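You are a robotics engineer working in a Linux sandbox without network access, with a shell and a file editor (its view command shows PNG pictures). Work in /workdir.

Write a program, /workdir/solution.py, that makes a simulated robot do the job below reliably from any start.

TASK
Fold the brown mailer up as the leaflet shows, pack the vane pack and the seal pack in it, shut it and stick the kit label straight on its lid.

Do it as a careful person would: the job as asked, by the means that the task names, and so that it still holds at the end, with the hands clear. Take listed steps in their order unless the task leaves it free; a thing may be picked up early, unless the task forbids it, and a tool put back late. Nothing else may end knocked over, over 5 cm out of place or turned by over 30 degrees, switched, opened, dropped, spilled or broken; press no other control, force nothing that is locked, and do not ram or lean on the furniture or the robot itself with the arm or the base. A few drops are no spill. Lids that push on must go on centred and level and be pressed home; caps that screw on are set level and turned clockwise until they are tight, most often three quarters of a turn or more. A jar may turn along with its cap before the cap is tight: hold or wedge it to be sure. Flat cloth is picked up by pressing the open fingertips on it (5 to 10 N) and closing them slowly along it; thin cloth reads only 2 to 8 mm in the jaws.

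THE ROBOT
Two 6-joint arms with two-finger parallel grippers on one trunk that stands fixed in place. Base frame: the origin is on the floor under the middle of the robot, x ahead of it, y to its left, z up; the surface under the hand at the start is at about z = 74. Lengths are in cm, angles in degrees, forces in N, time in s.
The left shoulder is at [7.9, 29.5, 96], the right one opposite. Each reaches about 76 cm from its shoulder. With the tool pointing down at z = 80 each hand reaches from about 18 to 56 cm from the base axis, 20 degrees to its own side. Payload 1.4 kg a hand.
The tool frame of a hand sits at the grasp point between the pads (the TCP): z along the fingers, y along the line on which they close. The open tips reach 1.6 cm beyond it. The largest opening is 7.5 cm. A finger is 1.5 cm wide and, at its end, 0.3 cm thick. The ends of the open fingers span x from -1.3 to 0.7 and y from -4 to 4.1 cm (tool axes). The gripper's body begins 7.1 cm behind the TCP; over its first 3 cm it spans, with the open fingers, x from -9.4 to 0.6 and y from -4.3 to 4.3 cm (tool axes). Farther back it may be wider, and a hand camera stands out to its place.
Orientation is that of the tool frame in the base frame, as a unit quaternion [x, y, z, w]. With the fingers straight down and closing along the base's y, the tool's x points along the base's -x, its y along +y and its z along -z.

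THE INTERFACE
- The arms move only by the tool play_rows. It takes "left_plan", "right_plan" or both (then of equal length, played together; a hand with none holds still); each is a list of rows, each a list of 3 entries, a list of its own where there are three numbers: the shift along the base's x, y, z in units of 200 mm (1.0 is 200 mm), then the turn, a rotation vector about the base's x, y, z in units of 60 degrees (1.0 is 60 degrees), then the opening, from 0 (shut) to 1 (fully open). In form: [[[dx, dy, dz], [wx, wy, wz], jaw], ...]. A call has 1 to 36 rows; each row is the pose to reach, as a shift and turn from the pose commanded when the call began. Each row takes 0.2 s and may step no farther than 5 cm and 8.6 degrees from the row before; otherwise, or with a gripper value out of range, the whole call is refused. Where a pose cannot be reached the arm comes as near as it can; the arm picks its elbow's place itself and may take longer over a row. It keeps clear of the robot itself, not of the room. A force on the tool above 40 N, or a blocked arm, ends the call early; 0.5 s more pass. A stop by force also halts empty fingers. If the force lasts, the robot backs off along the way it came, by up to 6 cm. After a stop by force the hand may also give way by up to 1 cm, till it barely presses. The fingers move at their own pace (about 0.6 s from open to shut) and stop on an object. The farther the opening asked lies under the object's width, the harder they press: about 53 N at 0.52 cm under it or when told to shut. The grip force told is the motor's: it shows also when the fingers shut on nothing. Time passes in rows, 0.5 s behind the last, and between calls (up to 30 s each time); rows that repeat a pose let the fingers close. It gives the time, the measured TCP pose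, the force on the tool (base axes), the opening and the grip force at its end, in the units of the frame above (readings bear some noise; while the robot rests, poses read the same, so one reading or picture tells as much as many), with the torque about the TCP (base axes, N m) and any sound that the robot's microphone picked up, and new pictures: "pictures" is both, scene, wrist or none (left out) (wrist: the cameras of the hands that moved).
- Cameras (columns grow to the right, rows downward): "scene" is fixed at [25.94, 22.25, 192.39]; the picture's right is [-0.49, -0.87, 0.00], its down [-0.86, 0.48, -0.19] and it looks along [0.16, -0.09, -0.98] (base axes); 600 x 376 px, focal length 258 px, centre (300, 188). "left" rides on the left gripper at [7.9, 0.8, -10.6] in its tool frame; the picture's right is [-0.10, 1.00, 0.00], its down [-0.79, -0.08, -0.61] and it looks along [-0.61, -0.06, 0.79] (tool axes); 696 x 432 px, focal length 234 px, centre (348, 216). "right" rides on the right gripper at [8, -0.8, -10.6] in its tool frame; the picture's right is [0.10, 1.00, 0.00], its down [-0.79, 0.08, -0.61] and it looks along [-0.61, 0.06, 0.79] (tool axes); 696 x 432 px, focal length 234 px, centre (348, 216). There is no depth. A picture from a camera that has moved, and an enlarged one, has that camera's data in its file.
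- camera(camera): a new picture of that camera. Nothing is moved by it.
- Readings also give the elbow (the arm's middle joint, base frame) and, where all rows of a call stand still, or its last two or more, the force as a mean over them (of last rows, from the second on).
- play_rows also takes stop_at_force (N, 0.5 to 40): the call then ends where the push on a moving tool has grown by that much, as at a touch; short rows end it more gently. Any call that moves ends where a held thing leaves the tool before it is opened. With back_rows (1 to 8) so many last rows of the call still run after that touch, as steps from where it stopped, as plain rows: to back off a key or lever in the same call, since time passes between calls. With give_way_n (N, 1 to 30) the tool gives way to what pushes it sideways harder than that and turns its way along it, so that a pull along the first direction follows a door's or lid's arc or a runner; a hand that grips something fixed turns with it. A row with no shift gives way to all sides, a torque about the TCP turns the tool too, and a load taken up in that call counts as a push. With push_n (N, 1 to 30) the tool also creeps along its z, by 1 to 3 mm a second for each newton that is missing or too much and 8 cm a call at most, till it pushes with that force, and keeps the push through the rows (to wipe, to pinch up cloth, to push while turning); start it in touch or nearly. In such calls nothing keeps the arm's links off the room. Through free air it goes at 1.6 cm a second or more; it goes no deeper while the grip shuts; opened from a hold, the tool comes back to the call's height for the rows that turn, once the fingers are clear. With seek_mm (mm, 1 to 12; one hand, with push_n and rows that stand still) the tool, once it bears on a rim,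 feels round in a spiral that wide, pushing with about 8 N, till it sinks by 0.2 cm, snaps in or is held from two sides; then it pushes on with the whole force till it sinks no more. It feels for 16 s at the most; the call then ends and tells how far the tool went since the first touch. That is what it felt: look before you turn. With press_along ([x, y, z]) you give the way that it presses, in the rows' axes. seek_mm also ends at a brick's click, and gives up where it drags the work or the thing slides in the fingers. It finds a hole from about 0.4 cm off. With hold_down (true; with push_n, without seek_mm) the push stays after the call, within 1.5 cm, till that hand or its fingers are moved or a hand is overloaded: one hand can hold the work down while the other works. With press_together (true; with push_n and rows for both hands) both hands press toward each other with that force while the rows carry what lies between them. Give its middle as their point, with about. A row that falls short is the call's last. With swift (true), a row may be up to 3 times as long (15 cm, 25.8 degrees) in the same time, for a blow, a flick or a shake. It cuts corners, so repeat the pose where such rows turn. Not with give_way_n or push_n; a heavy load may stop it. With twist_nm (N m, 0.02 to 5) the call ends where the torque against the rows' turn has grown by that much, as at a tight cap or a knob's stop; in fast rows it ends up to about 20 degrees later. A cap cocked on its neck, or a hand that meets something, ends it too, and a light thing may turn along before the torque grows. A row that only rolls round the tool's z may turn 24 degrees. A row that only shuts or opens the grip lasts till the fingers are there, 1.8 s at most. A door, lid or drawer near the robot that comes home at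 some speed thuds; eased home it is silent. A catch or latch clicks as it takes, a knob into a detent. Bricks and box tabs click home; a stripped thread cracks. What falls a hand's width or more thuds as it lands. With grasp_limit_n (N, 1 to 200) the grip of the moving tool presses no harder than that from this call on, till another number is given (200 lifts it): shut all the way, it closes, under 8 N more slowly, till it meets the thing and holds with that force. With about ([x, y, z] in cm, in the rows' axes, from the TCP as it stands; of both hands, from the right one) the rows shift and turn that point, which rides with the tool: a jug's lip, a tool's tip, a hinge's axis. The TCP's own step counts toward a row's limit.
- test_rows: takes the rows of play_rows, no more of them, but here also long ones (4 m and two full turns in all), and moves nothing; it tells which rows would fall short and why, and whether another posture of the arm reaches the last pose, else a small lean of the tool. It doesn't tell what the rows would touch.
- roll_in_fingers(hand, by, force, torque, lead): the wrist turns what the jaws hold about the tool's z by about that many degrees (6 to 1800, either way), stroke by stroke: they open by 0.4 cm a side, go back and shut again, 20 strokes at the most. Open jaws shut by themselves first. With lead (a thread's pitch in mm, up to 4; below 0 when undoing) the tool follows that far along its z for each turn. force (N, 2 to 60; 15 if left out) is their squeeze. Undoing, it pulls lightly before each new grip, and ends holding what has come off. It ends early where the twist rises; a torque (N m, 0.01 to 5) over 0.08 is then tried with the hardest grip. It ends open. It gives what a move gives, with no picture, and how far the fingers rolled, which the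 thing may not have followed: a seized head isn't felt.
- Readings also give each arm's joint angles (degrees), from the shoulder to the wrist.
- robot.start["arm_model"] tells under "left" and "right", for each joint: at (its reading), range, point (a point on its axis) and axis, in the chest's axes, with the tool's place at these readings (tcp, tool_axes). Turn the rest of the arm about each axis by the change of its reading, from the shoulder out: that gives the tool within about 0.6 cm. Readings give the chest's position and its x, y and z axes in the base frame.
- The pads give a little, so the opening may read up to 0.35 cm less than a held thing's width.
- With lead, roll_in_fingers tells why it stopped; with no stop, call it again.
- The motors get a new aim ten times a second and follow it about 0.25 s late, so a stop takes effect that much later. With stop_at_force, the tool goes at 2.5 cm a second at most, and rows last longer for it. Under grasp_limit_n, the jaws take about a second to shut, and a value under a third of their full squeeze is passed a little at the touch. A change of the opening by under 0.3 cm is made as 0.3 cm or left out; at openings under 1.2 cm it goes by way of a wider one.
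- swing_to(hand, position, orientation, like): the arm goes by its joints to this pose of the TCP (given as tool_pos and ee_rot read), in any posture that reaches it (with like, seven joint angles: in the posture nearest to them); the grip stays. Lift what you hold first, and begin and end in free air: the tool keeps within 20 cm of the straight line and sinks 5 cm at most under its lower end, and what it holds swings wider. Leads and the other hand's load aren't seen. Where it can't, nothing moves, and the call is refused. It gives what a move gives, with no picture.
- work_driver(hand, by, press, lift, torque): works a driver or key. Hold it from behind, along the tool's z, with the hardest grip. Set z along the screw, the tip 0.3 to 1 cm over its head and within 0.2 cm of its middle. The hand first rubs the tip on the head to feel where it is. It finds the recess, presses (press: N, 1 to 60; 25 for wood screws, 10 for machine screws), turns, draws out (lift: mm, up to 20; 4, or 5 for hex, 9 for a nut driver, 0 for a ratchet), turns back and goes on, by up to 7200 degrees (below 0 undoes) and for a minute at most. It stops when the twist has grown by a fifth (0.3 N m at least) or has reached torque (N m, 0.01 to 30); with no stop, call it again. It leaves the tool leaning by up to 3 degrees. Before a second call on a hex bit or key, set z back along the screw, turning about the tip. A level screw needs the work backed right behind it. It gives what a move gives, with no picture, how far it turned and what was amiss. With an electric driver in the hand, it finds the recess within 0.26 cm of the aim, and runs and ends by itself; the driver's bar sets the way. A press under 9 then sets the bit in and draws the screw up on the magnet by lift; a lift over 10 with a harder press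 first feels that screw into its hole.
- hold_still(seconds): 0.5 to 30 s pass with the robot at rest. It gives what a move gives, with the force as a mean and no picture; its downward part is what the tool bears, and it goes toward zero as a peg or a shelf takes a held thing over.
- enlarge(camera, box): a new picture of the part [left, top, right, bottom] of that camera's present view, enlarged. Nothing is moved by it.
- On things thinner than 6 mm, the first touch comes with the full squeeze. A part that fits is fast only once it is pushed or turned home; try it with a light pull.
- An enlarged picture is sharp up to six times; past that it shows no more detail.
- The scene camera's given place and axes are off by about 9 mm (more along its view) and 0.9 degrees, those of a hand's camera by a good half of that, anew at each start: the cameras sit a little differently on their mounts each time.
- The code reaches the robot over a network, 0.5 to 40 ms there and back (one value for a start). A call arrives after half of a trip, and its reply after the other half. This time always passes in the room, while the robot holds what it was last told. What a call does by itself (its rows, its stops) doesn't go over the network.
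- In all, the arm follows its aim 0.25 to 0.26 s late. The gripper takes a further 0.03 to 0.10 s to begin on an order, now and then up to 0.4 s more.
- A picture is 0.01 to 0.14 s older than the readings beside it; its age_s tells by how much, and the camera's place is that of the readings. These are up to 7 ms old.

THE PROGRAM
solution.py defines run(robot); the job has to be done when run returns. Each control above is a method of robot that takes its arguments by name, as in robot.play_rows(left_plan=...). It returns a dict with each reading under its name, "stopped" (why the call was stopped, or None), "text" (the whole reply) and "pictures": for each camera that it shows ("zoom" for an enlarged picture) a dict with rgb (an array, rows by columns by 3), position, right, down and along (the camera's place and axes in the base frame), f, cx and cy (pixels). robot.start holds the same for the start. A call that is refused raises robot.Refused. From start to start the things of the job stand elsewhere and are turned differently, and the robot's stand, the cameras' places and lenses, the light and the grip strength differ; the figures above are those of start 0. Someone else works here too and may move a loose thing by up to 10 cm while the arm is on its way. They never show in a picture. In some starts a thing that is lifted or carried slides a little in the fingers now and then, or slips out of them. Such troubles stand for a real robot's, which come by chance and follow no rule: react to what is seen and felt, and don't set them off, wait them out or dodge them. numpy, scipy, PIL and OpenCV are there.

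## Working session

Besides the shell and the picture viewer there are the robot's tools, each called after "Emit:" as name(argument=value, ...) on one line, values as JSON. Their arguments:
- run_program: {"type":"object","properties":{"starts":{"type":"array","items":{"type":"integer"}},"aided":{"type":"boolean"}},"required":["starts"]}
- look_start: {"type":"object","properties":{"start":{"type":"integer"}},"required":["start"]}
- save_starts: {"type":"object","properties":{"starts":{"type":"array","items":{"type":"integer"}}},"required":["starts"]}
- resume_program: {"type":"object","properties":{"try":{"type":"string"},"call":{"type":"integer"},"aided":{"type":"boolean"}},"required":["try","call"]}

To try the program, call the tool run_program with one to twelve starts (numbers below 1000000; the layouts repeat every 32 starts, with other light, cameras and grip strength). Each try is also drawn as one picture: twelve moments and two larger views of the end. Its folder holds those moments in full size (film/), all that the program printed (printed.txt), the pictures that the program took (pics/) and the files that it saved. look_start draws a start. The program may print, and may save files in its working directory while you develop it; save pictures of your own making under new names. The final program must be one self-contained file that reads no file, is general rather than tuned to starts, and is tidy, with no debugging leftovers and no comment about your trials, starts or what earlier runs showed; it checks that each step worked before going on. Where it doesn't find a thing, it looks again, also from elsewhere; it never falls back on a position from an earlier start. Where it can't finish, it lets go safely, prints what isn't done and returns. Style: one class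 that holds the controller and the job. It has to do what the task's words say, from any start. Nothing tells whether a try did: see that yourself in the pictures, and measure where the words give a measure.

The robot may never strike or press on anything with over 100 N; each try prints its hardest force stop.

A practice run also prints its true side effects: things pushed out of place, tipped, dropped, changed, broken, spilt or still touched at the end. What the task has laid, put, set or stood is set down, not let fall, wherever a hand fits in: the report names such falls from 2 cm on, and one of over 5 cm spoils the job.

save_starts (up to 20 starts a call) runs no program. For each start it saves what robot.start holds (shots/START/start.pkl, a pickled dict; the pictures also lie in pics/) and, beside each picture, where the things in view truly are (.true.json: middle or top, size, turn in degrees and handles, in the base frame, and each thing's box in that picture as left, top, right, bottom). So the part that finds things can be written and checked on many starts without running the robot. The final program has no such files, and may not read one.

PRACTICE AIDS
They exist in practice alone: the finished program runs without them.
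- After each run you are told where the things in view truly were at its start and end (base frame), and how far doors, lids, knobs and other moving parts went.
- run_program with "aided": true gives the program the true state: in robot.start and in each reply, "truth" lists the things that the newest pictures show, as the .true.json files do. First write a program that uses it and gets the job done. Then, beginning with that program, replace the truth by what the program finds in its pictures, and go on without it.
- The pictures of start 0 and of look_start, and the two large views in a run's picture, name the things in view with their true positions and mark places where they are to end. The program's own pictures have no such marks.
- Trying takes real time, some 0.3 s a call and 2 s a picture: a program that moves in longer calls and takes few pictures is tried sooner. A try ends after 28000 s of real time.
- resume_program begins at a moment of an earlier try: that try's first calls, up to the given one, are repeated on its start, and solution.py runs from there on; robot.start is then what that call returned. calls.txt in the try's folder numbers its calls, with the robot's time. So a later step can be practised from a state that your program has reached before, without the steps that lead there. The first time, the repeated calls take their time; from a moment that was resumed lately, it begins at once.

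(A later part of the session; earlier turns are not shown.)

```bash
cd /workdir && cat src/d_things.py src/e_slide.py src/f_packs.py
```

```text
    # ------------------------------------------------------------------ the other things

    def find_rectangle(self, picture, around, span, size, shade):
        """The (x, y, yaw) of the rectangle whose four edges show best in a `shade` of the picture, and how well.

        `size` is its length, width and height over the table; `span` is the side of the square searched.
        """
        middle, yaws = np.array(around[:2], float), np.arange(0, 180, 5)
        for scale, side in ((2.5, span + size[0]), (10, 1.3 * size[0] + 2)):
            corner = middle - side / 2
            view = shade(self.top_view(picture, corner, (side, side), scale, size[2]))
            view = cv2.morphologyEx(view, cv2.MORPH_CLOSE, np.ones((2 * int(0.25 * scale) + 3,) * 2, np.uint8))
            view = cv2.GaussianBlur(view, (0, 0), max(0.8, 0.12 * scale))
            slopes = np.stack(np.gradient(view), -1) * scale
            slopes /= np.hypot(np.linalg.norm(slopes, axis=2, keepdims=True), 0.25)
            half = int(0.7 * size[0] * scale)
            results = []
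            for yaw in yaws:
                edges = []
                for quarter in range(4):
                    normal, along = polar(yaw + 90 * quarter), polar(yaw + 90 * quarter + 90)
                    ends = [half + scale * (normal * size[quarter % 2] / 2 + along * end * size[1 - quarter % 2])
                            for end in (-0.42, 0.42)]
                    line = np.zeros((2 * half + 1,) * 2, np.uint8)
                    cv2.line(line, *(np.round(end[::-1] * 16).astype(int) for end in ends), 255, 1, cv2.LINE_AA, 4)
                    inward = -slopes @ normal - 0.5 * np.abs(slopes @ along)
                    edges.append(cv2.filter2D(inward, -1, line / line.sum()))
                scores = (np.min(edges, 0) + np.mean(edges, 0)) / 2
                best = np.unravel_index(scores.argmax(), scores.shape)
                results.append((scores.max(), *(corner + np.array(best) / scale), yaw))
            score, x, y, yaw = max(results)
            middle, yaws = np.array([x, y]), yaw + np.arange(-5, 5.1, 0.5)
        return np.array([x, y, yaw]), score

    @staticmethod
    def whiteness(view):
        return np.log(view[..., 0] + 20)

    @staticmethod
    def blueness(view):
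        return np.clip((view[..., 2] - view[..., 0]) / 150, 0.1, None)

    def spot(self, name, picture, around, span):
        """Note where a pack or the label lies, if it shows in the picture; return whether it does."""
        shade = self.blueness if name == 'vane pack' else self.whiteness
        place, score = self.find_rectangle(picture, around, span, PACKS.get(name, LABEL), shade)
        if score < 0.5:
            return False
        if name == 'label':
            view = self.top_view(picture, place[:2] - 11, (22, 22), 1, LABEL[2]).mean(2)
            dark = np.argwhere(view < 0.4 * np.percentile(view, 90)) - 11
            if len(dark) < 30:
                return False
            place[2] = wrap(place[2] + 180 * (dark.mean(0) @ polar(place[2]) < 0))
        self.things[name] = place
        self.map_room()
        return True

    def find(self, name):
        """Find a pack or the label: from above, and if need be with a hand's camera from several places."""
        hand = 'right' if name == 'label' else 'left'
        side = SIDE[hand]
        middle = np.array([44, 31 * side, TABLE])
        if self.spot(name, self.picture('scene', middle, 66), middle, 56):
            return
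        for x, y, roll in ((27, 22, 20), (29, 46, -20), (40, 28, 0), (30, 34, 60)):
            self.travel(**{hand: self.pose((x, y * side, TABLE + 24), tool_axes(roll * side), 1.0)})
            if any(self.spot(name, picture, middle, 56)
                   for picture in (self.picture(hand), self.picture('scene', middle, 66))):
                return
        raise RuntimeError(f'the {name} is not to be seen')

    def find_backdrop(self):
        """Mark what stands along the back of the table: all that lies behind the first edge seen there."""
        picture = self.picture('scene')
        masked = dict(picture, colour=self.silhouette(picture).astype(np.float32))
        view, known = (self.top_view(source, ROOM_CORNER, ROOM_SIZE, 1) for source in (picture, masked))
        edges = np.linalg.norm(np.gradient(view, axis=0), axis=2) > 0.07 * np.median(view)
        cells = np.moveaxis(np.indices(ROOM_SIZE[:2]), 0, -1) + ROOM_CORNER[:2]
        edges &= (distance_transform_edt(known < 0.5) > 2.5) & (cells[..., 0] > 56)
        for name, place in self.things.items():
            middle = place[:2] + polar(place[2], 3.3 * (name == 'label'))
            edges &= np.linalg.norm(cells - middle, axis=2) > (7 if name in PACKS else 13)
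        edges = cv2.morphologyEx(edges.astype(np.uint8), cv2.MORPH_OPEN, np.ones((1, 3), np.uint8))
        self.backdrop = (np.cumsum(edges, 0) > 0) & (np.abs(cells[..., 1]) < 45)
        self.map_room()

    def map_room(self):
        """Work out, for each cubic centimetre over the table, how far it is from all but the mailer."""
        cells = np.moveaxis(np.indices(ROOM_SIZE), 0, -1) + (*ROOM_CORNER[:2], 0)
        x, y, z = np.moveaxis(cells, -1, 0)
        taken = self.backdrop[..., None] | ((x <= 7) & (np.abs(y) <= 42) & (z <= 25)) | ((x <= 17) & (np.abs(y) <= 42) & (z >= 6) & (z <= 17))
        for name, place in self.things.items():
            local = (cells - (*place[:2], 0)) @ turn(z=place[2])
            blocks = [(0, PACKS[name])] if name in PACKS else [(0, LABEL), (3.3, FEEDER)]
            for ahead, size in blocks:
                taken |= (np.abs(local - (ahead, 0, 0)) <= np.array(size) * (0.5, 0.5, 1) + 0.3).all(-1)
        self.room = distance_transform_edt(~taken) - distance_transform_edt(taken)

    def room_at(self, points):
        return map_coordinates(self.room, np.moveaxis(points - ROOM_CORNER, -1, 0), order=1, mode='nearest')

    def survey(self):
        """Find all things on the table."""
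        self.park()
        self.calibrate()
        self.park()
        for name in (*PACKS, 'label'):
            self.find(name)
        self.find_backdrop()

    # ------------------------------------------------------------------ sliding the mailer

    def is_flat(self, name):
        return all(self.model[part][0] < 5 for part in lineage(name))

    def card_points(self):
        """Points all over the mailer as it stands."""
        return self.placed(self.panel_frames(), *self.surface)

    def card_room(self, boxes):
        """How far the mailer would be from other things at each of an array of places (x, y, yaw)."""
        local = self.in_box(self.placed(self.panel_frames(), self.edges[0][::3], self.edges[2][::3]))
        flat = (boxes[..., 0] + 1j * boxes[..., 1])[..., None] + \
            np.exp(1j * np.radians(boxes[..., 2:])) * (local[:, 0] + 1j * local[:, 1])
        return self.room_at(np.stack([flat.real, flat.imag, np.broadcast_to(local[:, 2] + TABLE, flat.shape)], -1)).min(-1)

    def next_stop(self, goal):
        """The end of the next straight slide on the best way for the mailer to a goal."""
        pitch, middle = np.array([2, 2, 7.5]), np.array([8, 16, 0])
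        cells = np.moveaxis(np.indices((17, 33, 48)), 0, -1)
        boxes = goal + (cells - middle) * pitch
        remote = np.maximum(np.abs(boxes[..., :2] - (39, 0)) - (5, 9), 0).sum(-1)
        toll = 1 + 6 * np.maximum(2.5 - self.card_room(boxes), 0) ** 2 + (remote / 5) ** 2
        to_go = np.full(toll.shape, np.inf)
        to_go[tuple(middle)] = 0
        cross = np.abs(np.indices((3, 3, 3)) - 1).sum(0) <= 1
        for _ in range(90):
            to_go = np.minimum(to_go, toll + minimum_filter(to_go, footprint=cross, mode='wrap'))
        moves = boxes - self.model['box']
        moves[..., 2] = wrap(moves[..., 2])
        near = np.abs(moves[..., 2]) <= 55
        start = (self.model['box'] - goal) / pitch + middle
        line = start + np.linspace(0.1, 1, 12)[:, None, None] * moves[near] / pitch
        effort = map_coordinates(toll, np.moveaxis(line, -1, 0), order=1, mode='grid-wrap').mean(0)
        return self.model['box'] + moves[near][(to_go[near] + (effort - 0.6) * np.abs(moves[near] / pitch).sum(1)).argmin()]

    def press_poses(self, hand, box):
        """For spots on the flat card, the easiest way to press there while the box goes to a place.

        Each is (ease, the pose now, the pose at the end).
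        """
        origin, axes = self.box_frame()
        spots = [(x * way, y, z) for x, y, z in (FLAT_SPOTS if self.is_flat('back') else LID_SPOTS) for way in (-1, 1)]
        options = []
        for spot in spots:
            tip, ways = origin + axes @ spot, []
            home = heading(self.mount[hand] - tip)
            for roll, aside, lean in ((0, -25, 20), (0, -10, 34), (-35, -10, 34), (0, -60, 25), (-35, 30, 25), (35, 30, 25)):
                first = self.pose(tip, tool_axes(roll * SIDE[hand], polar(home + aside * SIDE[hand], lean)))
                last = self.pose(self.tip_of(self.carried(first, box)), first.axes)
                ease = min(self.ease(hand, first), self.ease(hand, last), 2 - 0.01 * len(ways))
                ways.append((ease, first, last))
            options.append(max(ways, key=lambda way: way[0]))
        return options

    def press_pair(self, box):
        """The best two poses, left and right, in which to slide the mailer to a place, and their ease."""
        options = [[(ease, first, [self.balls(hand, pose) for pose in (first, last)])
                    for ease, first, last in self.press_poses(hand, box)] for hand in HANDS]
        pairs = []
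        for left_ease, left, left_balls in options[0]:
            for right_ease, right, right_balls in options[1]:
                ease = min(left_ease, right_ease, *(self.gap(*balls) - 1 for balls in zip(left_balls, right_balls)))
                merit = (ease + 3 * min(ease - 0.8, 0) + 0.2 * min(np.linalg.norm(left.point - right.point), 29)
                         - 0.1 * np.linalg.norm((left.point + right.point) / 2 - self.box_frame()[0]))
                pairs.append((merit, dict(left=left, right=right), ease))
        return max(pairs, key=lambda pair: pair[0])[1:]

    def slide(self, goal):
        """Press a fingertip of each hand on the mailer and slide it straight to a place, or part of the way."""
        for share in (1, 0.65, 0.35):
            box = self.model['box'] + share * (goal - self.model['box'])
            firsts, ease = self.press_pair(box)
            if ease > 0.5:
                break
        self.travel(**{hand: self.shifted(first, 2 * UP) for hand, first in firsts.items()})
        stops, paths = np.linspace(self.model['box'], box, 9), {}
        for hand, first in firsts.items():
            tips = np.array([self.tip_of(self.carried(first, stop)) for stop in stops])
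            ways = np.gradient(tips, axis=0)
            ways /= np.maximum(np.linalg.norm(ways, axis=1, keepdims=True), 0.1)
            paths[hand] = [self.pose(tip, first.axes, force=5.5 * way - 6 * UP) for tip, way in zip(tips, ways)]
        self.move(step=0.6, **{hand: first._replace(force=-6 * UP) for hand, first in firsts.items()})
        self.move(step=1.2, dwell=1, **paths)
        self.move(step=1.2, **{hand: [path[-1]._replace(force=-3 * UP), self.shifted(path[-1], 2 * UP)]
                               for hand, path in paths.items()})
        self.model['box'] = box

    def on_panel(self, name, point):
        """Where a point of the flat blank is now, and the axes of its panel."""
        axes, shift = (frames[list(PANELS).index(name)] for frames in self.panel_frames())
        return shift + axes @ point, axes

    def carry(self, goal):
        """Pinch the upright front wall, or else the flap, and take the mailer to a place, or as far as the hand gets."""
        start, stops = self.model['box'], []
        while len(stops) < 12 and np.linalg.norm(wrap(goal - self.model['box'])) > 1:
            stop = self.next_stop(goal)
            stops += list(np.linspace(self.model['box'], stop, 4)[1:])
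            self.model['box'] = stop
        self.model['box'] = start
        name, spots, way = ('front', (-3, 3), -1) if self.model['front'][0] > 70 else ('flap', (0,), 1)
        options = []
        for hand, x, roll, lean in product(HANDS, spots, (0, 180), (0, -25, 25)):
            tip, axes = self.on_panel(name, (x, 27.2 if way > 0 else -9.8, CARD / 2))
            grip = self.pose(tip, axes @ turn(z=lean) @ turn(x=90 * way) @ turn(z=roll), 0.7)
            over = self.shifted(grip, -4.5 * grip.axes[:, 2])
            path = [self.shifted(self.carried(grip, stop), 0.7 * UP)._replace(jaw=0.0) for stop in stops]
            eases = np.minimum.accumulate([self.ease(hand, pose) for pose in [over, grip] + path])
            count = (eases[2:] > 1).sum()
            options.append((count + 0.1 * min(eases[count + 1], 5), hand, over, grip, path[:count]))
        _, hand, over, grip, path = max(options, key=lambda option: option[0])
        if not path:
            raise RuntimeError('the mailer is out of reach')
        self.travel(**{hand: over, OTHER[hand]: self.home(OTHER[hand])})
        self.move(**{hand: [grip, grip._replace(jaw=0.0)]}, dwell=4)
        self.move(step=1.5, dwell=2, **{hand: [self.shifted(self.goal[hand], 0.7 * UP)] + path + [self.shifted(path[-1], -0.7 * UP)]})
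        self.model['box'] = stops[len(path) - 1]
        self.move(dwell=2, **{hand: self.goal[hand]._replace(jaw=0.7)})
        self.withdraw(hand, 4.5)
        self.park(hand)

    def slide_to(self, goal):
        """Bring the mailer to a place (x, y, yaw), clear of the other things."""
        for _ in range(10):
            miss = goal - self.model['box']
            if np.linalg.norm(miss[:2]) < 1.2 and abs(wrap(miss[2])) < 4:
                return
            if self.is_flat('back') or self.model['lid'][0] > 80:
                self.slide(self.next_stop(goal))
            else:
                self.carry(goal)
            self.look()
        raise RuntimeError('the mailer does not follow the fingers')

    def rehearse(self, moves):
        """The (hand, pose) pairs that a function would lead the hands through, without moving them."""
        state, self.rehearsal = deepcopy((self.goal, self.model, self.spread)), []
        moves()
        poses, self.rehearsal = self.rehearsal, None
        self.goal, self.model, self.spread = state
        return poses

    def best_place(self, moves, usual):
        """The place near the usual one where the mailer has room and some moves can be made; None if it is there."""
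        here, self.model['box'] = self.model['box'], usual
        poses = self.rehearse(moves)

        def ease_at(box, least):
            ease = self.card_room(box) - 0.5
            for index, (hand, pose) in enumerate(poses):
                if ease <= least:
                    poses.insert(0, poses.pop(max(index - 1, 0)))
                    break
                ease = min(ease, self.ease(hand, self.carried(pose, box)))
            return ease

        shifts = np.stack(np.meshgrid(range(-8, 9, 2), range(-10, 25, 2), range(-30, 31, 6)), -1).reshape(-1, 3)
        best, best_ease = None, ease_at(here, -9) + 0.3 if abs(wrap(here[2] - usual[2])) < 35 else -9
        for shift in shifts[np.linalg.norm(shifts * (1, 0.8, 0.4), axis=1).argsort()]:
            if best_ease > (1.3 if best is None else 2.2):
                break
            ease = ease_at(usual + shift, best_ease + 0.2)
            if ease > best_ease + 0.2:
                best, best_ease = usual + shift, ease
        print('place', best, best_ease)
        self.model['box'] = here
        return best

    def arrange(self, moves, usual):
        """Slide the mailer to where some moves can be made."""
        place = self.best_place(moves, np.array(usual, float))
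        if place is not None:
            self.slide_to(place)

    def creased(self, name, angle, spread=8.0):
        """Note the angle at which a panel has been left, and how far it may be off."""
        self.model[name][0], self.spread[name] = angle, spread

    # ------------------------------------------------------------------ the packs

    def pack_pose(self, place, lean, height=0.0):
        """The left hand's pose, open across the width of a pack that lies at (x, y, yaw)."""
        return self.pose((*place[:2], TABLE + height + 0.5), turn(z=place[2]) @ tool_axes(0, lean), 1.0)

    def pull_nearer(self, name):
        """Draw a pack toward the left arm with a fingertip on its top."""
        tip = np.array([*self.things[name][:2], TABLE + PACKS[name][2]])
        home = heading(self.mount['left'] - tip)
        axes, pull = tool_axes(home + 180, polar(home, 38)), np.r_[polar(home, 8), 0]
        self.travel(left=self.pose(tip + 2 * UP, axes))
        self.move(step=0.7, left=[self.pose(tip + shift, axes, force=-6 * UP) for shift in (0, pull)]
                  + [self.pose(tip + pull + 3 * UP, axes)])
        self.things[name][:2] += pull[:2]

    def pick_pack(self, name, leans):
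        """Grip a pack with one of the leans, the easiest; return that lean."""
        for _ in range(5):
            place = self.things.pop(name)
            self.map_room()
            grips = [(place + (0, 0, flip), lean) for lean in leans for flip in (0, 180)]
            eases = [min(self.margin('left', self.pack_pose(*grip, height)) for height in (0, 7)) for grip in grips]
            place, lean = grips[np.argmax(np.minimum(eases, 12))]
            self.things[name] = place
            if max(eases) < 2:
                self.pull_nearer(name)
                self.park('left')
                self.find(name)
                continue
            self.travel(left=self.pack_pose(place, lean, 7))
            self.trim('left')
            if not self.spot(name, self.picture('left'), place, 24):
                self.park('left')
                self.find(name)
                continue
            miss = self.things[name] - place
            miss[2] = wrap(miss[2], 180)
            if np.linalg.norm(miss * (1, 1, 0.2)) > 3:
                continue
            grip = self.pack_pose(place + miss, lean)
            self.move(step=1.5, left=[self.shifted(grip, 3 * UP), grip])
            self.move(dwell=4, left=grip._replace(jaw=0.0))
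            if abs(self.opening('left') - PACKS[name][1]) < 0.6:
                return lean
            self.move(dwell=2, left=grip)
            self.move(left=self.shifted(grip, 7 * UP))
        raise RuntimeError(f'the {name} cannot be gripped')

    def set_pack_down(self, name, pose, over):
        """Carry the gripped pack to some height over a pose, set it straight down and let go."""
        pose = pose._replace(jaw=0.0)
        self.move(step=2, left=self.shifted(self.goal['left'], 4 * UP))
        self.travel(4.0, left=self.shifted(pose, over * UP))
        self.move(step=1.5, left=self.shifted(pose, 2 * UP))
        self.move(step=0.6, left=self.shifted(pose, -0.1 * UP))
        loose = pose._replace(jaw=(PACKS[name][1] + 1.2) / JAW_SPAN)
        self.move(dwell=3, left=loose)
        self.move(step=2, left=self.shifted(loose, (over + 2) * UP))

    def clear_packs(self):
        """Put the packs aside, so that the blank has room to be turned."""
        for name in sorted(PACKS, key=lambda name: -self.things[name][1]):
            if self.things[name][1] > 50:
                continue
            lean = self.pick_pack(name, [(along, across) for across in (0, -8, 8) for along in (0, -15, 15, -30, 30)])
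            del self.things[name]
            self.map_room()
            places = [np.array([x, 54.0, 0]) for x in range(28, 46, 2)]
            place = max(places, key=lambda place: min(self.room_at(np.array([[*place[:2], TABLE]]))[0], 7.5))
            self.things[name] = place
            self.set_pack_down(name, self.pack_pose(place, lean), 4)
            self.map_room()

    def pack(self, name, x):
        """Lay a pack on the bottom of the mailer, lengthwise from front to back; the hand leans away from the lid."""
        lean = self.pick_pack(name, [(-27, 0)])
        del self.things[name]
        self.map_room()
        origin, axes = self.box_frame()
        self.set_pack_down(name, self.pack_pose((*(origin + axes @ (x, -0.3, 0))[:2], self.model['box'][2] + 90), lean, CARD), 9)
```

```bash
cd /workdir && cat src/g_fold.py
```

```text
    # ------------------------------------------------------------------ folding

    @staticmethod
    def spring(angle, length):
        """The moment (N cm) with which a crease of some length resists being folded to an angle."""
        return 0.046 * length * min(angle, 0.48 * angle + 5)

    def plane(self, outward, along, camera, aside=0.0):
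        """A maker of poses in the upright plane that leads from the box at a heading, `along` to its left.

        The flat of the fingers faces the box, the camera is to the plane's left (1) or right (-1), and
        the hand leans toward the camera by `aside`. The maker takes the place (out, up) of the point of
        the fingers that touches, how far the hand tilts outward, the force (out, up), and how far that
        point lies from the fingers' end.
        """
        origin, axes = self.box_frame()
        out = axes @ (*polar(outward), 0)
        left = np.cross(UP, out)
        upright = turn(*-camera * aside * out) @ axes @ tool_axes(outward - 90 * camera)

        def at(place, tilt, force=(0, 0), up=0.0, jaw=0.0, face=1):
            tilted = turn(*tilt * left)
            touch = origin + along * left + place[0] * out + place[1] * UP
            tip = touch + tilted @ (face * (0.3 + 0.21 * up) * out - up * UP)
            return self.pose(tip, tilted @ upright, jaw, force[0] * out + force[1] * UP)
        return at

    @staticmethod
    def astride(at, outer, inner, force):
        """The pose in a plane that has the two fingertips at two places."""
        across = np.subtract(outer, inner)
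        return at(np.add(outer, inner) / 2, -heading(across), force, jaw=np.linalg.norm(across) / JAW_SPAN, face=0)

    def hold(self, hand, pose):
        """Press the mailer to the table."""
        self.move(step=0.7, **{hand: [self.shifted(pose, 0), pose]})

    def hinge(self, name):
        """A point of a panel's crease and the axis about which it folds, in the base frame."""
        panel = PANELS[name]
        point, axes = self.on_panel(panel.parent, (*panel.crease, CARD / 2))
        return point, axes @ (panel.outward[1], -panel.outward[0], 0)

    def bear(self, hand, name, bent, angle, seconds):
        """Hold a panel at an angle until its crease has taken a set; `bent` gives the hand's pose for an angle."""
        if self.rehearsal is not None:
            return
        point, axis = self.hinge(name)
        aim = angle
        for pause in (0.5, 0.1 * seconds, 0.2 * seconds, 0.3 * seconds)[:2 + int(seconds) // 10]:
            self.wait(max(pause, 0.5))
            got, wanted = (np.cross(axis, tip - point) for tip in (self.fingertip(hand), self.tip_of(bent(angle))))
            aim = np.clip(aim + heading((got @ wanted, np.cross(got, wanted) @ axis)), angle - 30, angle + 25)
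            self.push(hand, [bent(aim)], 0.5)
        self.wait(max(0.4 * seconds, 0.5))

    @staticmethod
    def chain_end(crease, widths, angles):
        """Where (out, up) a row of panels ends when each is bent by an angle against the one before."""
        return (crease, 0) + sum(polar(angle, width) for angle, width in zip(np.cumsum(angles), widths))

    def lag(self, hand):
        """How far a fingertip is from where it should be: it runs ahead when nothing bears its force."""
        return 0 if self.rehearsal is not None else np.linalg.norm(self.fingertip(hand) - self.tip_of(self.goal[hand]))

    def pry(self, hand, name, along, held):
        """Raise the free edge of the front wall or the flap by friction, so far that it stays off the table.

        The other hand holds the card down `held` cm behind that edge.
        """
        way, other = PANELS[name].outward[1], OTHER[hand]
        crease, edge = way * PANELS[name].crease[1], max(way * y for _, y in PANELS[name].outline)
        length = 2 * max(x for x, _ in PANELS[name].outline)

        def bent(angle, press, off=0.0):
            force = polar(angle + 90, self.spring(angle, length) / (edge - crease)) if angle else (0, -2.5)
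            return at((crease + off, 0.2) + polar(angle, edge - crease), -5 - 0.15 * angle, force - polar(angle, press))

        for _ in range(5):
            at = self.plane(90 * way, along, way, 8)
            hold = self.box_pose((along, way * (edge - held), CARD), 0, (0, -43 * way), force=-18 * UP)
            self.travel(**{hand: at((edge + 1, 2), -5), other: self.shifted(hold, 2 * UP)})
            self.hold(other, hold)
            if self.catch_edge(hand, at, edge, 12):
                self.push(hand, [bent(angle, np.interp(angle, (20, 50), (12, 8))) for angle in range(0, 46, 5)], 0.7)
                self.wait(2)
            self.note('pried', hand, cam=hand)
            risen = self.lag(hand) < 2.5
            back = [bent(32, 7), bent(20, 3), bent(16, 0, 1.5)] if risen else [self.shifted(self.goal[hand], 3 * UP)]
            self.push(hand, back + [at((edge + 1.5, 3), -5)])
            self.withdraw(other, 3)
            if risen:
                self.creased(name, 24)
                return
            self.look(hand)
        raise RuntimeError(f'the {name} does not rise')

    def fold_pose(self, at, crease, radius, length, angle, tilt):
        """The fingertip on the outer face of a panel that is bent to an angle."""
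        return at((crease, CARD / 2) + polar(angle, radius) + polar(angle - 90, CARD / 2), tilt,
                  (polar(angle + 90) - polar(angle, 0.2)) * self.spring(angle, length) / radius)

    def raise_lid(self):
        """Pry the flap up, pinch it and draw the lid up, taut, so that it is the back wall that bends."""
        self.pry('left', 'flap', 0, 15)
        at = self.plane(90, 0, 1, 10)
        on_bottom = self.box_pose((0, 3, CARD), 0, (0, -40), force=-18 * UP)
        self.move(right=self.shifted(on_bottom, 2 * UP))
        self.hold('right', on_bottom)

        def drawn(angle, pull=10, jaw=0.0, beyond=0.0):
            end = self.chain_end(6.15, (6.5, 14.7 + beyond), (angle, 0.2 * angle))
            force = polar(1.15 * angle, pull) + polar(1.15 * angle + 90, self.spring(angle, 19) / 21 * (pull > 0))
            return at(end, min(90 - 1.2 * angle, 60), force, jaw=jaw, face=0)

        self.move(step=1.5, left=[at(place, 60, jaw=0.45, face=0) for place in ((33, 2.5), (31, 2.1), (27.4, 2))])
        self.move(dwell=4, left=self.goal['left']._replace(jaw=0.0))
        self.note('pinched', 'left')
        self.move(step=1.5, left=[drawn(angle) for angle in range(10, 71, 10)])
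        self.wait(6)
        self.note('70', 'left', 'right')
        self.move(step=1.5, left=[drawn(60, 6), drawn(50, 3), drawn(40, 0)])
        self.move(dwell=2, left=drawn(40, 0, 0.6))
        self.move(left=drawn(40, 0, 0.6, 6))
        self.note('let go', 'left')

    def raise_back_wall(self):
        """Reach in under the lid and over-fold the back wall."""
        at = self.plane(90, 0, 1, 10)
        on_bottom = self.box_pose((0, -3.5, CARD), 0, (0, -46), force=-18 * UP)
        self.move(left=[at((30, 10), 60), at((28, 3), 68)], right=[self.shifted(self.goal['right'], 2 * UP), self.shifted(on_bottom, 2 * UP)])
        self.hold('right', on_bottom)

        def bent(angle, share=1.0):
            return self.fold_pose(at, 6.15, 4.8, 19 * share, angle, np.clip(140 - angle, 25, 68))

        self.move(step=2, left=[at((16, 2), 68)])
        self.move(step=1, left=[at((11, 2), 68), bent(45, 0.5)])
        self.note('under', 'left')
        self.move(step=0.8, left=[bent(angle) for angle in range(55, 86, 10)])
        self.move(step=0.8, left=[bent(angle) for angle in range(95, 150, 9)])
        self.bear('left', 'back', bent, 148, 25)
        self.move(step=1.2, left=[bent(angle, (angle - 85) / 80) for angle in range(135, 84, -10)] + [at((12, 6), 50), at((18, 12), 30)])
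        self.note('done', 'left')
        self.withdraw('right', 10)
        for name, angle in (('back', 88), ('lid', 0), ('left back ear', -18), ('right back ear', -18)):
            self.creased(name, angle, 5)
        self.creased('flap', 12)

    def raise_front_wall(self):
        """Push the front wall up by its edge, then over-fold it."""
        at, leant = self.plane(-90, -2.6, -1, 20), self.plane(-90, -1, -1, 33)
        hold = self.box_pose((4.5, 1.7, 0.6), 180, (44, -6), force=-17 * UP)
        self.travel(left=at((13.5, 2.6), 12, up=1.5), right=self.shifted(hold, 2 * UP))
        self.hold('right', hold)

        def bent(angle, share=1.0):
            return self.fold_pose(leant, 6.15, 5, 19 * share, angle, np.interp(angle, (75, 120), (22, 35)))

        self.push('left', [
            at((6.15, 0) + polar(angle, 6.5), tilt, polar(angle + 90, 0.14 * (angle - 20)) - polar(angle, press), up=1.5)
            for angle, tilt, press in ((25, 12, 2), (25, 12, 6), (33, 12, 6), (41, 12, 5), (50, 14, 4), (60, 17, 3), (70, 20, 2))]
            + [bent(angle) for angle in range(79, 150, 10)])
        self.bear('left', 'front', bent, 147, 25)
        self.push('left', [bent(angle, (angle - 85) / 80) for angle in range(135, 84, -10)] + [at((9, 6), 20), at((9, 10), 10)], 1.2)
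        self.note('done', 'left', 'right')
        self.withdraw('right', 10)
        for name, angle in (('front', 87), ('left front ear', -14), ('right front ear', -14)):
            self.creased(name, angle, 5)

    def push(self, hand, poses, step=0.8):
        """Lead one hand through some poses while the other, which holds the mailer down, braces against it."""
        hold = self.goal[OTHER[hand]]
        braced = [hold._replace(force=hold.force * UP - pose.force * (0.65, 0.65, 0)) for pose in poses]
        self.move(step, **{hand: poses, OTHER[hand]: braced})

    def fold_ear(self, hand, end):
        """Swing an ear in and almost against its wall, so that it stays across the bottom."""
        name = f'{hand} {"back" if end > 0 else "front"} ear'

        def bent(angle, share=0.8, **place):
            return self.ear_pose(hand, end, angle, share, **place)

        self.push(hand, [bent(-30, 0, radius=7, height=3), bent(-36, 0)] + [bent(angle) for angle in range(-15, 151, 15)], 1.1)
        self.bear(hand, name, bent, 156, 10)
        self.push(hand, [bent(angle, (angle - 90) / 100) for angle in range(140, 79, -15)] + [bent(60, 0)], 1.5)
        self.note('ear', hand)
        self.creased(name, 90)

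    def grip_front(self, hand, other):
        """Pinch the front wall at a hand's own end and press it down, while the other hand goes to a pose."""
        side = -SIDE[hand]
        grip = self.box_pose((6 * side, -6.15, 4.3), 90 + 90 * side, (35 * side, 0), 0.6)
        self.travel(**{hand: self.shifted(grip, -4.5 * grip.axes[:, 2]), OTHER[hand]: other})
        self.move(step=1.5, **{hand: grip})
        self.move(dwell=3, **{hand: grip._replace(jaw=0.0)})
        self.move(step=0.5, **{hand: grip._replace(jaw=0.0, force=-14 * UP)})

    def release_front(self, hand):
        self.move(step=0.5, **{hand: self.shifted(self.goal[hand], 0)})
        self.move(dwell=2, **{hand: self.goal[hand]._replace(jaw=0.6)})
        self.withdraw(hand, 5)

    def ear_pose(self, hand, end, angle, share=0.0, radius=4.3, height=1.4):
        """The fingertip low on the outer face of the front (-1) or back (1) ear on a hand's side."""
        side, (angles, rolls, outward, backward) = -SIDE[hand], EAR_POSES[end]
        along, normal = (np.r_[polar(way), 0] * (side, -end, 1) for way in (angle, angle - 90))
        tip = (9.5 * side, 6.15 * end, height) + radius * along + (0.5 + 0.3 * abs(normal[0])) * normal
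        return self.box_pose(tip, 90 + side * np.interp(angle, angles, rolls),
                             (side * np.interp(angle, angles, outward), np.interp(angle, angles, backward)),
                             force=-normal * share * self.spring(angle + 15, 6) / radius)

    def square_back_wall(self, hand):
        """Nudge the back wall upright: short of its set, a creased panel stays wherever it is put."""
        self.push(hand, [self.box_pose((-SIDE[hand] * x, y, 3.5), 90, (-SIDE[hand] * 62, -3))
                         for x, y in ((12.5, 4), (12.5, 10), (8.7, 10), (8.7, 8), (8.7, 6.6), (8.7, 6.6), (8.7, 8.5), (13, 8.5))], 1.3)
        self.note('squared', hand)
        self.creased('back', 88, 3)

    def curl_side(self, hand):
        """Raise the free edge of a side flap by friction and curl it up, so that it stays off the table."""
        at = self.plane(90 + 90 * SIDE[hand], 0, SIDE[hand], 12)

        def curled(angle):
            outer = 0.3 * angle
            end = self.chain_end(9.8, (6.86, 6.64), (outer, angle - outer))
            return at(end + (0, 0.2), np.interp(angle, (35, 100), (-5, 20)),
                      polar(angle + 90, 0.015 * angle) - polar(angle, np.interp(angle, (10, 40, 90), (8, 6.5, 1.5))),
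                      np.interp(angle, (45, 90), (0, 1.5)))

        self.push(hand, [at((20, 5), 40)], 3)
        for _ in range(5):
            self.push(hand, [at((24.5, 4), -5), at((24.3, 1.5), -5)], 3)
            if self.catch_edge(hand, at, 23.3, 8):
                self.push(hand, [curled(angle) for angle in range(5, 50, 7)], 0.7)
                self.note('47', hand, cam=hand)
                if self.lag(hand) < 1.2:
                    break
            self.push(hand, [self.shifted(self.goal[hand], 2 * UP)])
        else:
            raise RuntimeError(f'the {hand} flap does not rise')
        self.push(hand, [curled(angle) for angle in range(55, 106, 10)], 1)
        self.wait(1.5)
        self.push(hand, [at((20, 9), 30), at((25, 6), 45), at((23, 1.5), 55)], 2)
        self.note('curled', hand, cam=hand)

    def roll_side(self, hand):
        """Get under a curled side flap, raise it and roll it over the ears between the jaws, till its tabs drop in."""
        at = self.plane(90 + 90 * SIDE[hand], 0, SIDE[hand], 25)

        def raised(angle):
            return self.fold_pose(at, 9.8, 5, 12.5, angle, 55)

        def astride(outer, inner, force):
            return self.astride(at, outer, inner, force)

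        def rolled(bend):
            inner = self.chain_end(9.8, (6.67, 0.68, 4.4), (90, bend / 2, bend / 2)) + polar(bend, 0.3)
            return astride((9.95, min(5.2, inner[1])), inner, (-4, -3 * np.sin(np.radians(bend))))

        def pinched(width, height=1.4, force=(-1, 0)):
            return astride((9.9, height), (9.9 - width, height), force)

        self.push(hand, [at((19, 1.2), 55), at((15.2, 1.1), 55)] + [raised(angle) for angle in range(22, 93, 10)], 1)
        self.push(hand, [astride((11.2, 5.3), (10, 7.5), (-3.5, 0)), astride((11, 5.4), (9, 9.5), (-3, 0))]
                  + [rolled(bend) for bend in range(40, 141, 10)]
                  + [pinched(width, height, (-3, -4)) for width, height in ((4.2, 2), (3.2, 1.3), (2.6, 1.3))])
        self.note('rolled', hand, cam=hand)
        clicks = self.clicks
        self.push(hand, [pinched(1.2)] * 4)
        self.note('1.2', hand, cam=hand)
        for width in (0.95, 0.8, 1.05, 0.9, 0.65):
            self.push(hand, [pinched(1.6)] * 2 + [pinched(1.6, 2.7)] * 2 + [pinched(width, 2.7)] * 5)
            self.note(f'{width}', hand, cam=hand)
            self.push(hand, [pinched(width, 1.2, (-1, -10))] * 3, 0.4)
            self.note('dragged', hand, cam=hand)
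            if self.clicks > clicks + 1:
                break
        self.push(hand, [pinched(1.5)] * 2 + [pinched(2.6, force=(0, 0)), at((9.3, 8.5), 0, jaw=0.35, face=0)], 1.5)
        self.push(hand, [at((9, 9), 50, up=1.5)], 2)
        self.push(hand, [at((8.7, 6.8), 50, (0, -force), up=1.5) for force in (0, 6, 12, 12, 12, 0)] + [at((9, 9.5), 50, up=1.5)])
        self.note('pressed', hand, cam=hand)
        for name in ('front', 'back', *(f'{hand} {part}' for part in ('outer', 'top', 'inner', 'front ear', 'back ear'))):
            self.creased(name, 89.6, 0.3)

    def fold_side(self, hand):
        """Turn in both ears on a hand's side and roll the side wall over them."""
        self.grip_front(OTHER[hand], self.ear_pose(hand, -1, -30, radius=7, height=3)._replace(jaw=0.0))
        self.fold_ear(hand, -1)
        self.push(hand, [self.box_pose((-17.5 * SIDE[hand], y, 3), 90, (-52 * SIDE[hand], -10)) for y in (0, 9)], 3)
        self.fold_ear(hand, 1)
        self.square_back_wall(hand)
        self.push(hand, [self.box_pose((-15 * SIDE[hand], 0, 2), 90, (-52 * SIDE[hand], -3))]
                  + [self.ear_pose(hand, -1, angle) for angle in (45, 70, 100, 100, 60)], 2)
        self.curl_side(hand)
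        self.roll_side(hand)
        self.release_front(OTHER[hand])

    def catch_edge(self, hand, at, edge, force):
        """Slide a fingertip over the table against an edge of the card; return whether the edge stops it.

        The push grows slowly, since a fingertip that jerks over the table hops on to the card.
        """
        self.trim(hand)
        self.push(hand, [at((edge + 0.8 * max(1 - press / 4, 0), 0.2), -5, (-press, -np.interp(press, (4, 12), (2.5, 3.5))))
                         for press in (*np.arange(0, 6, 0.5), *range(6, force + 1))], 0.7)
        self.note('caught', hand, cam=None)
        return self.lag(hand) < force / 6
```

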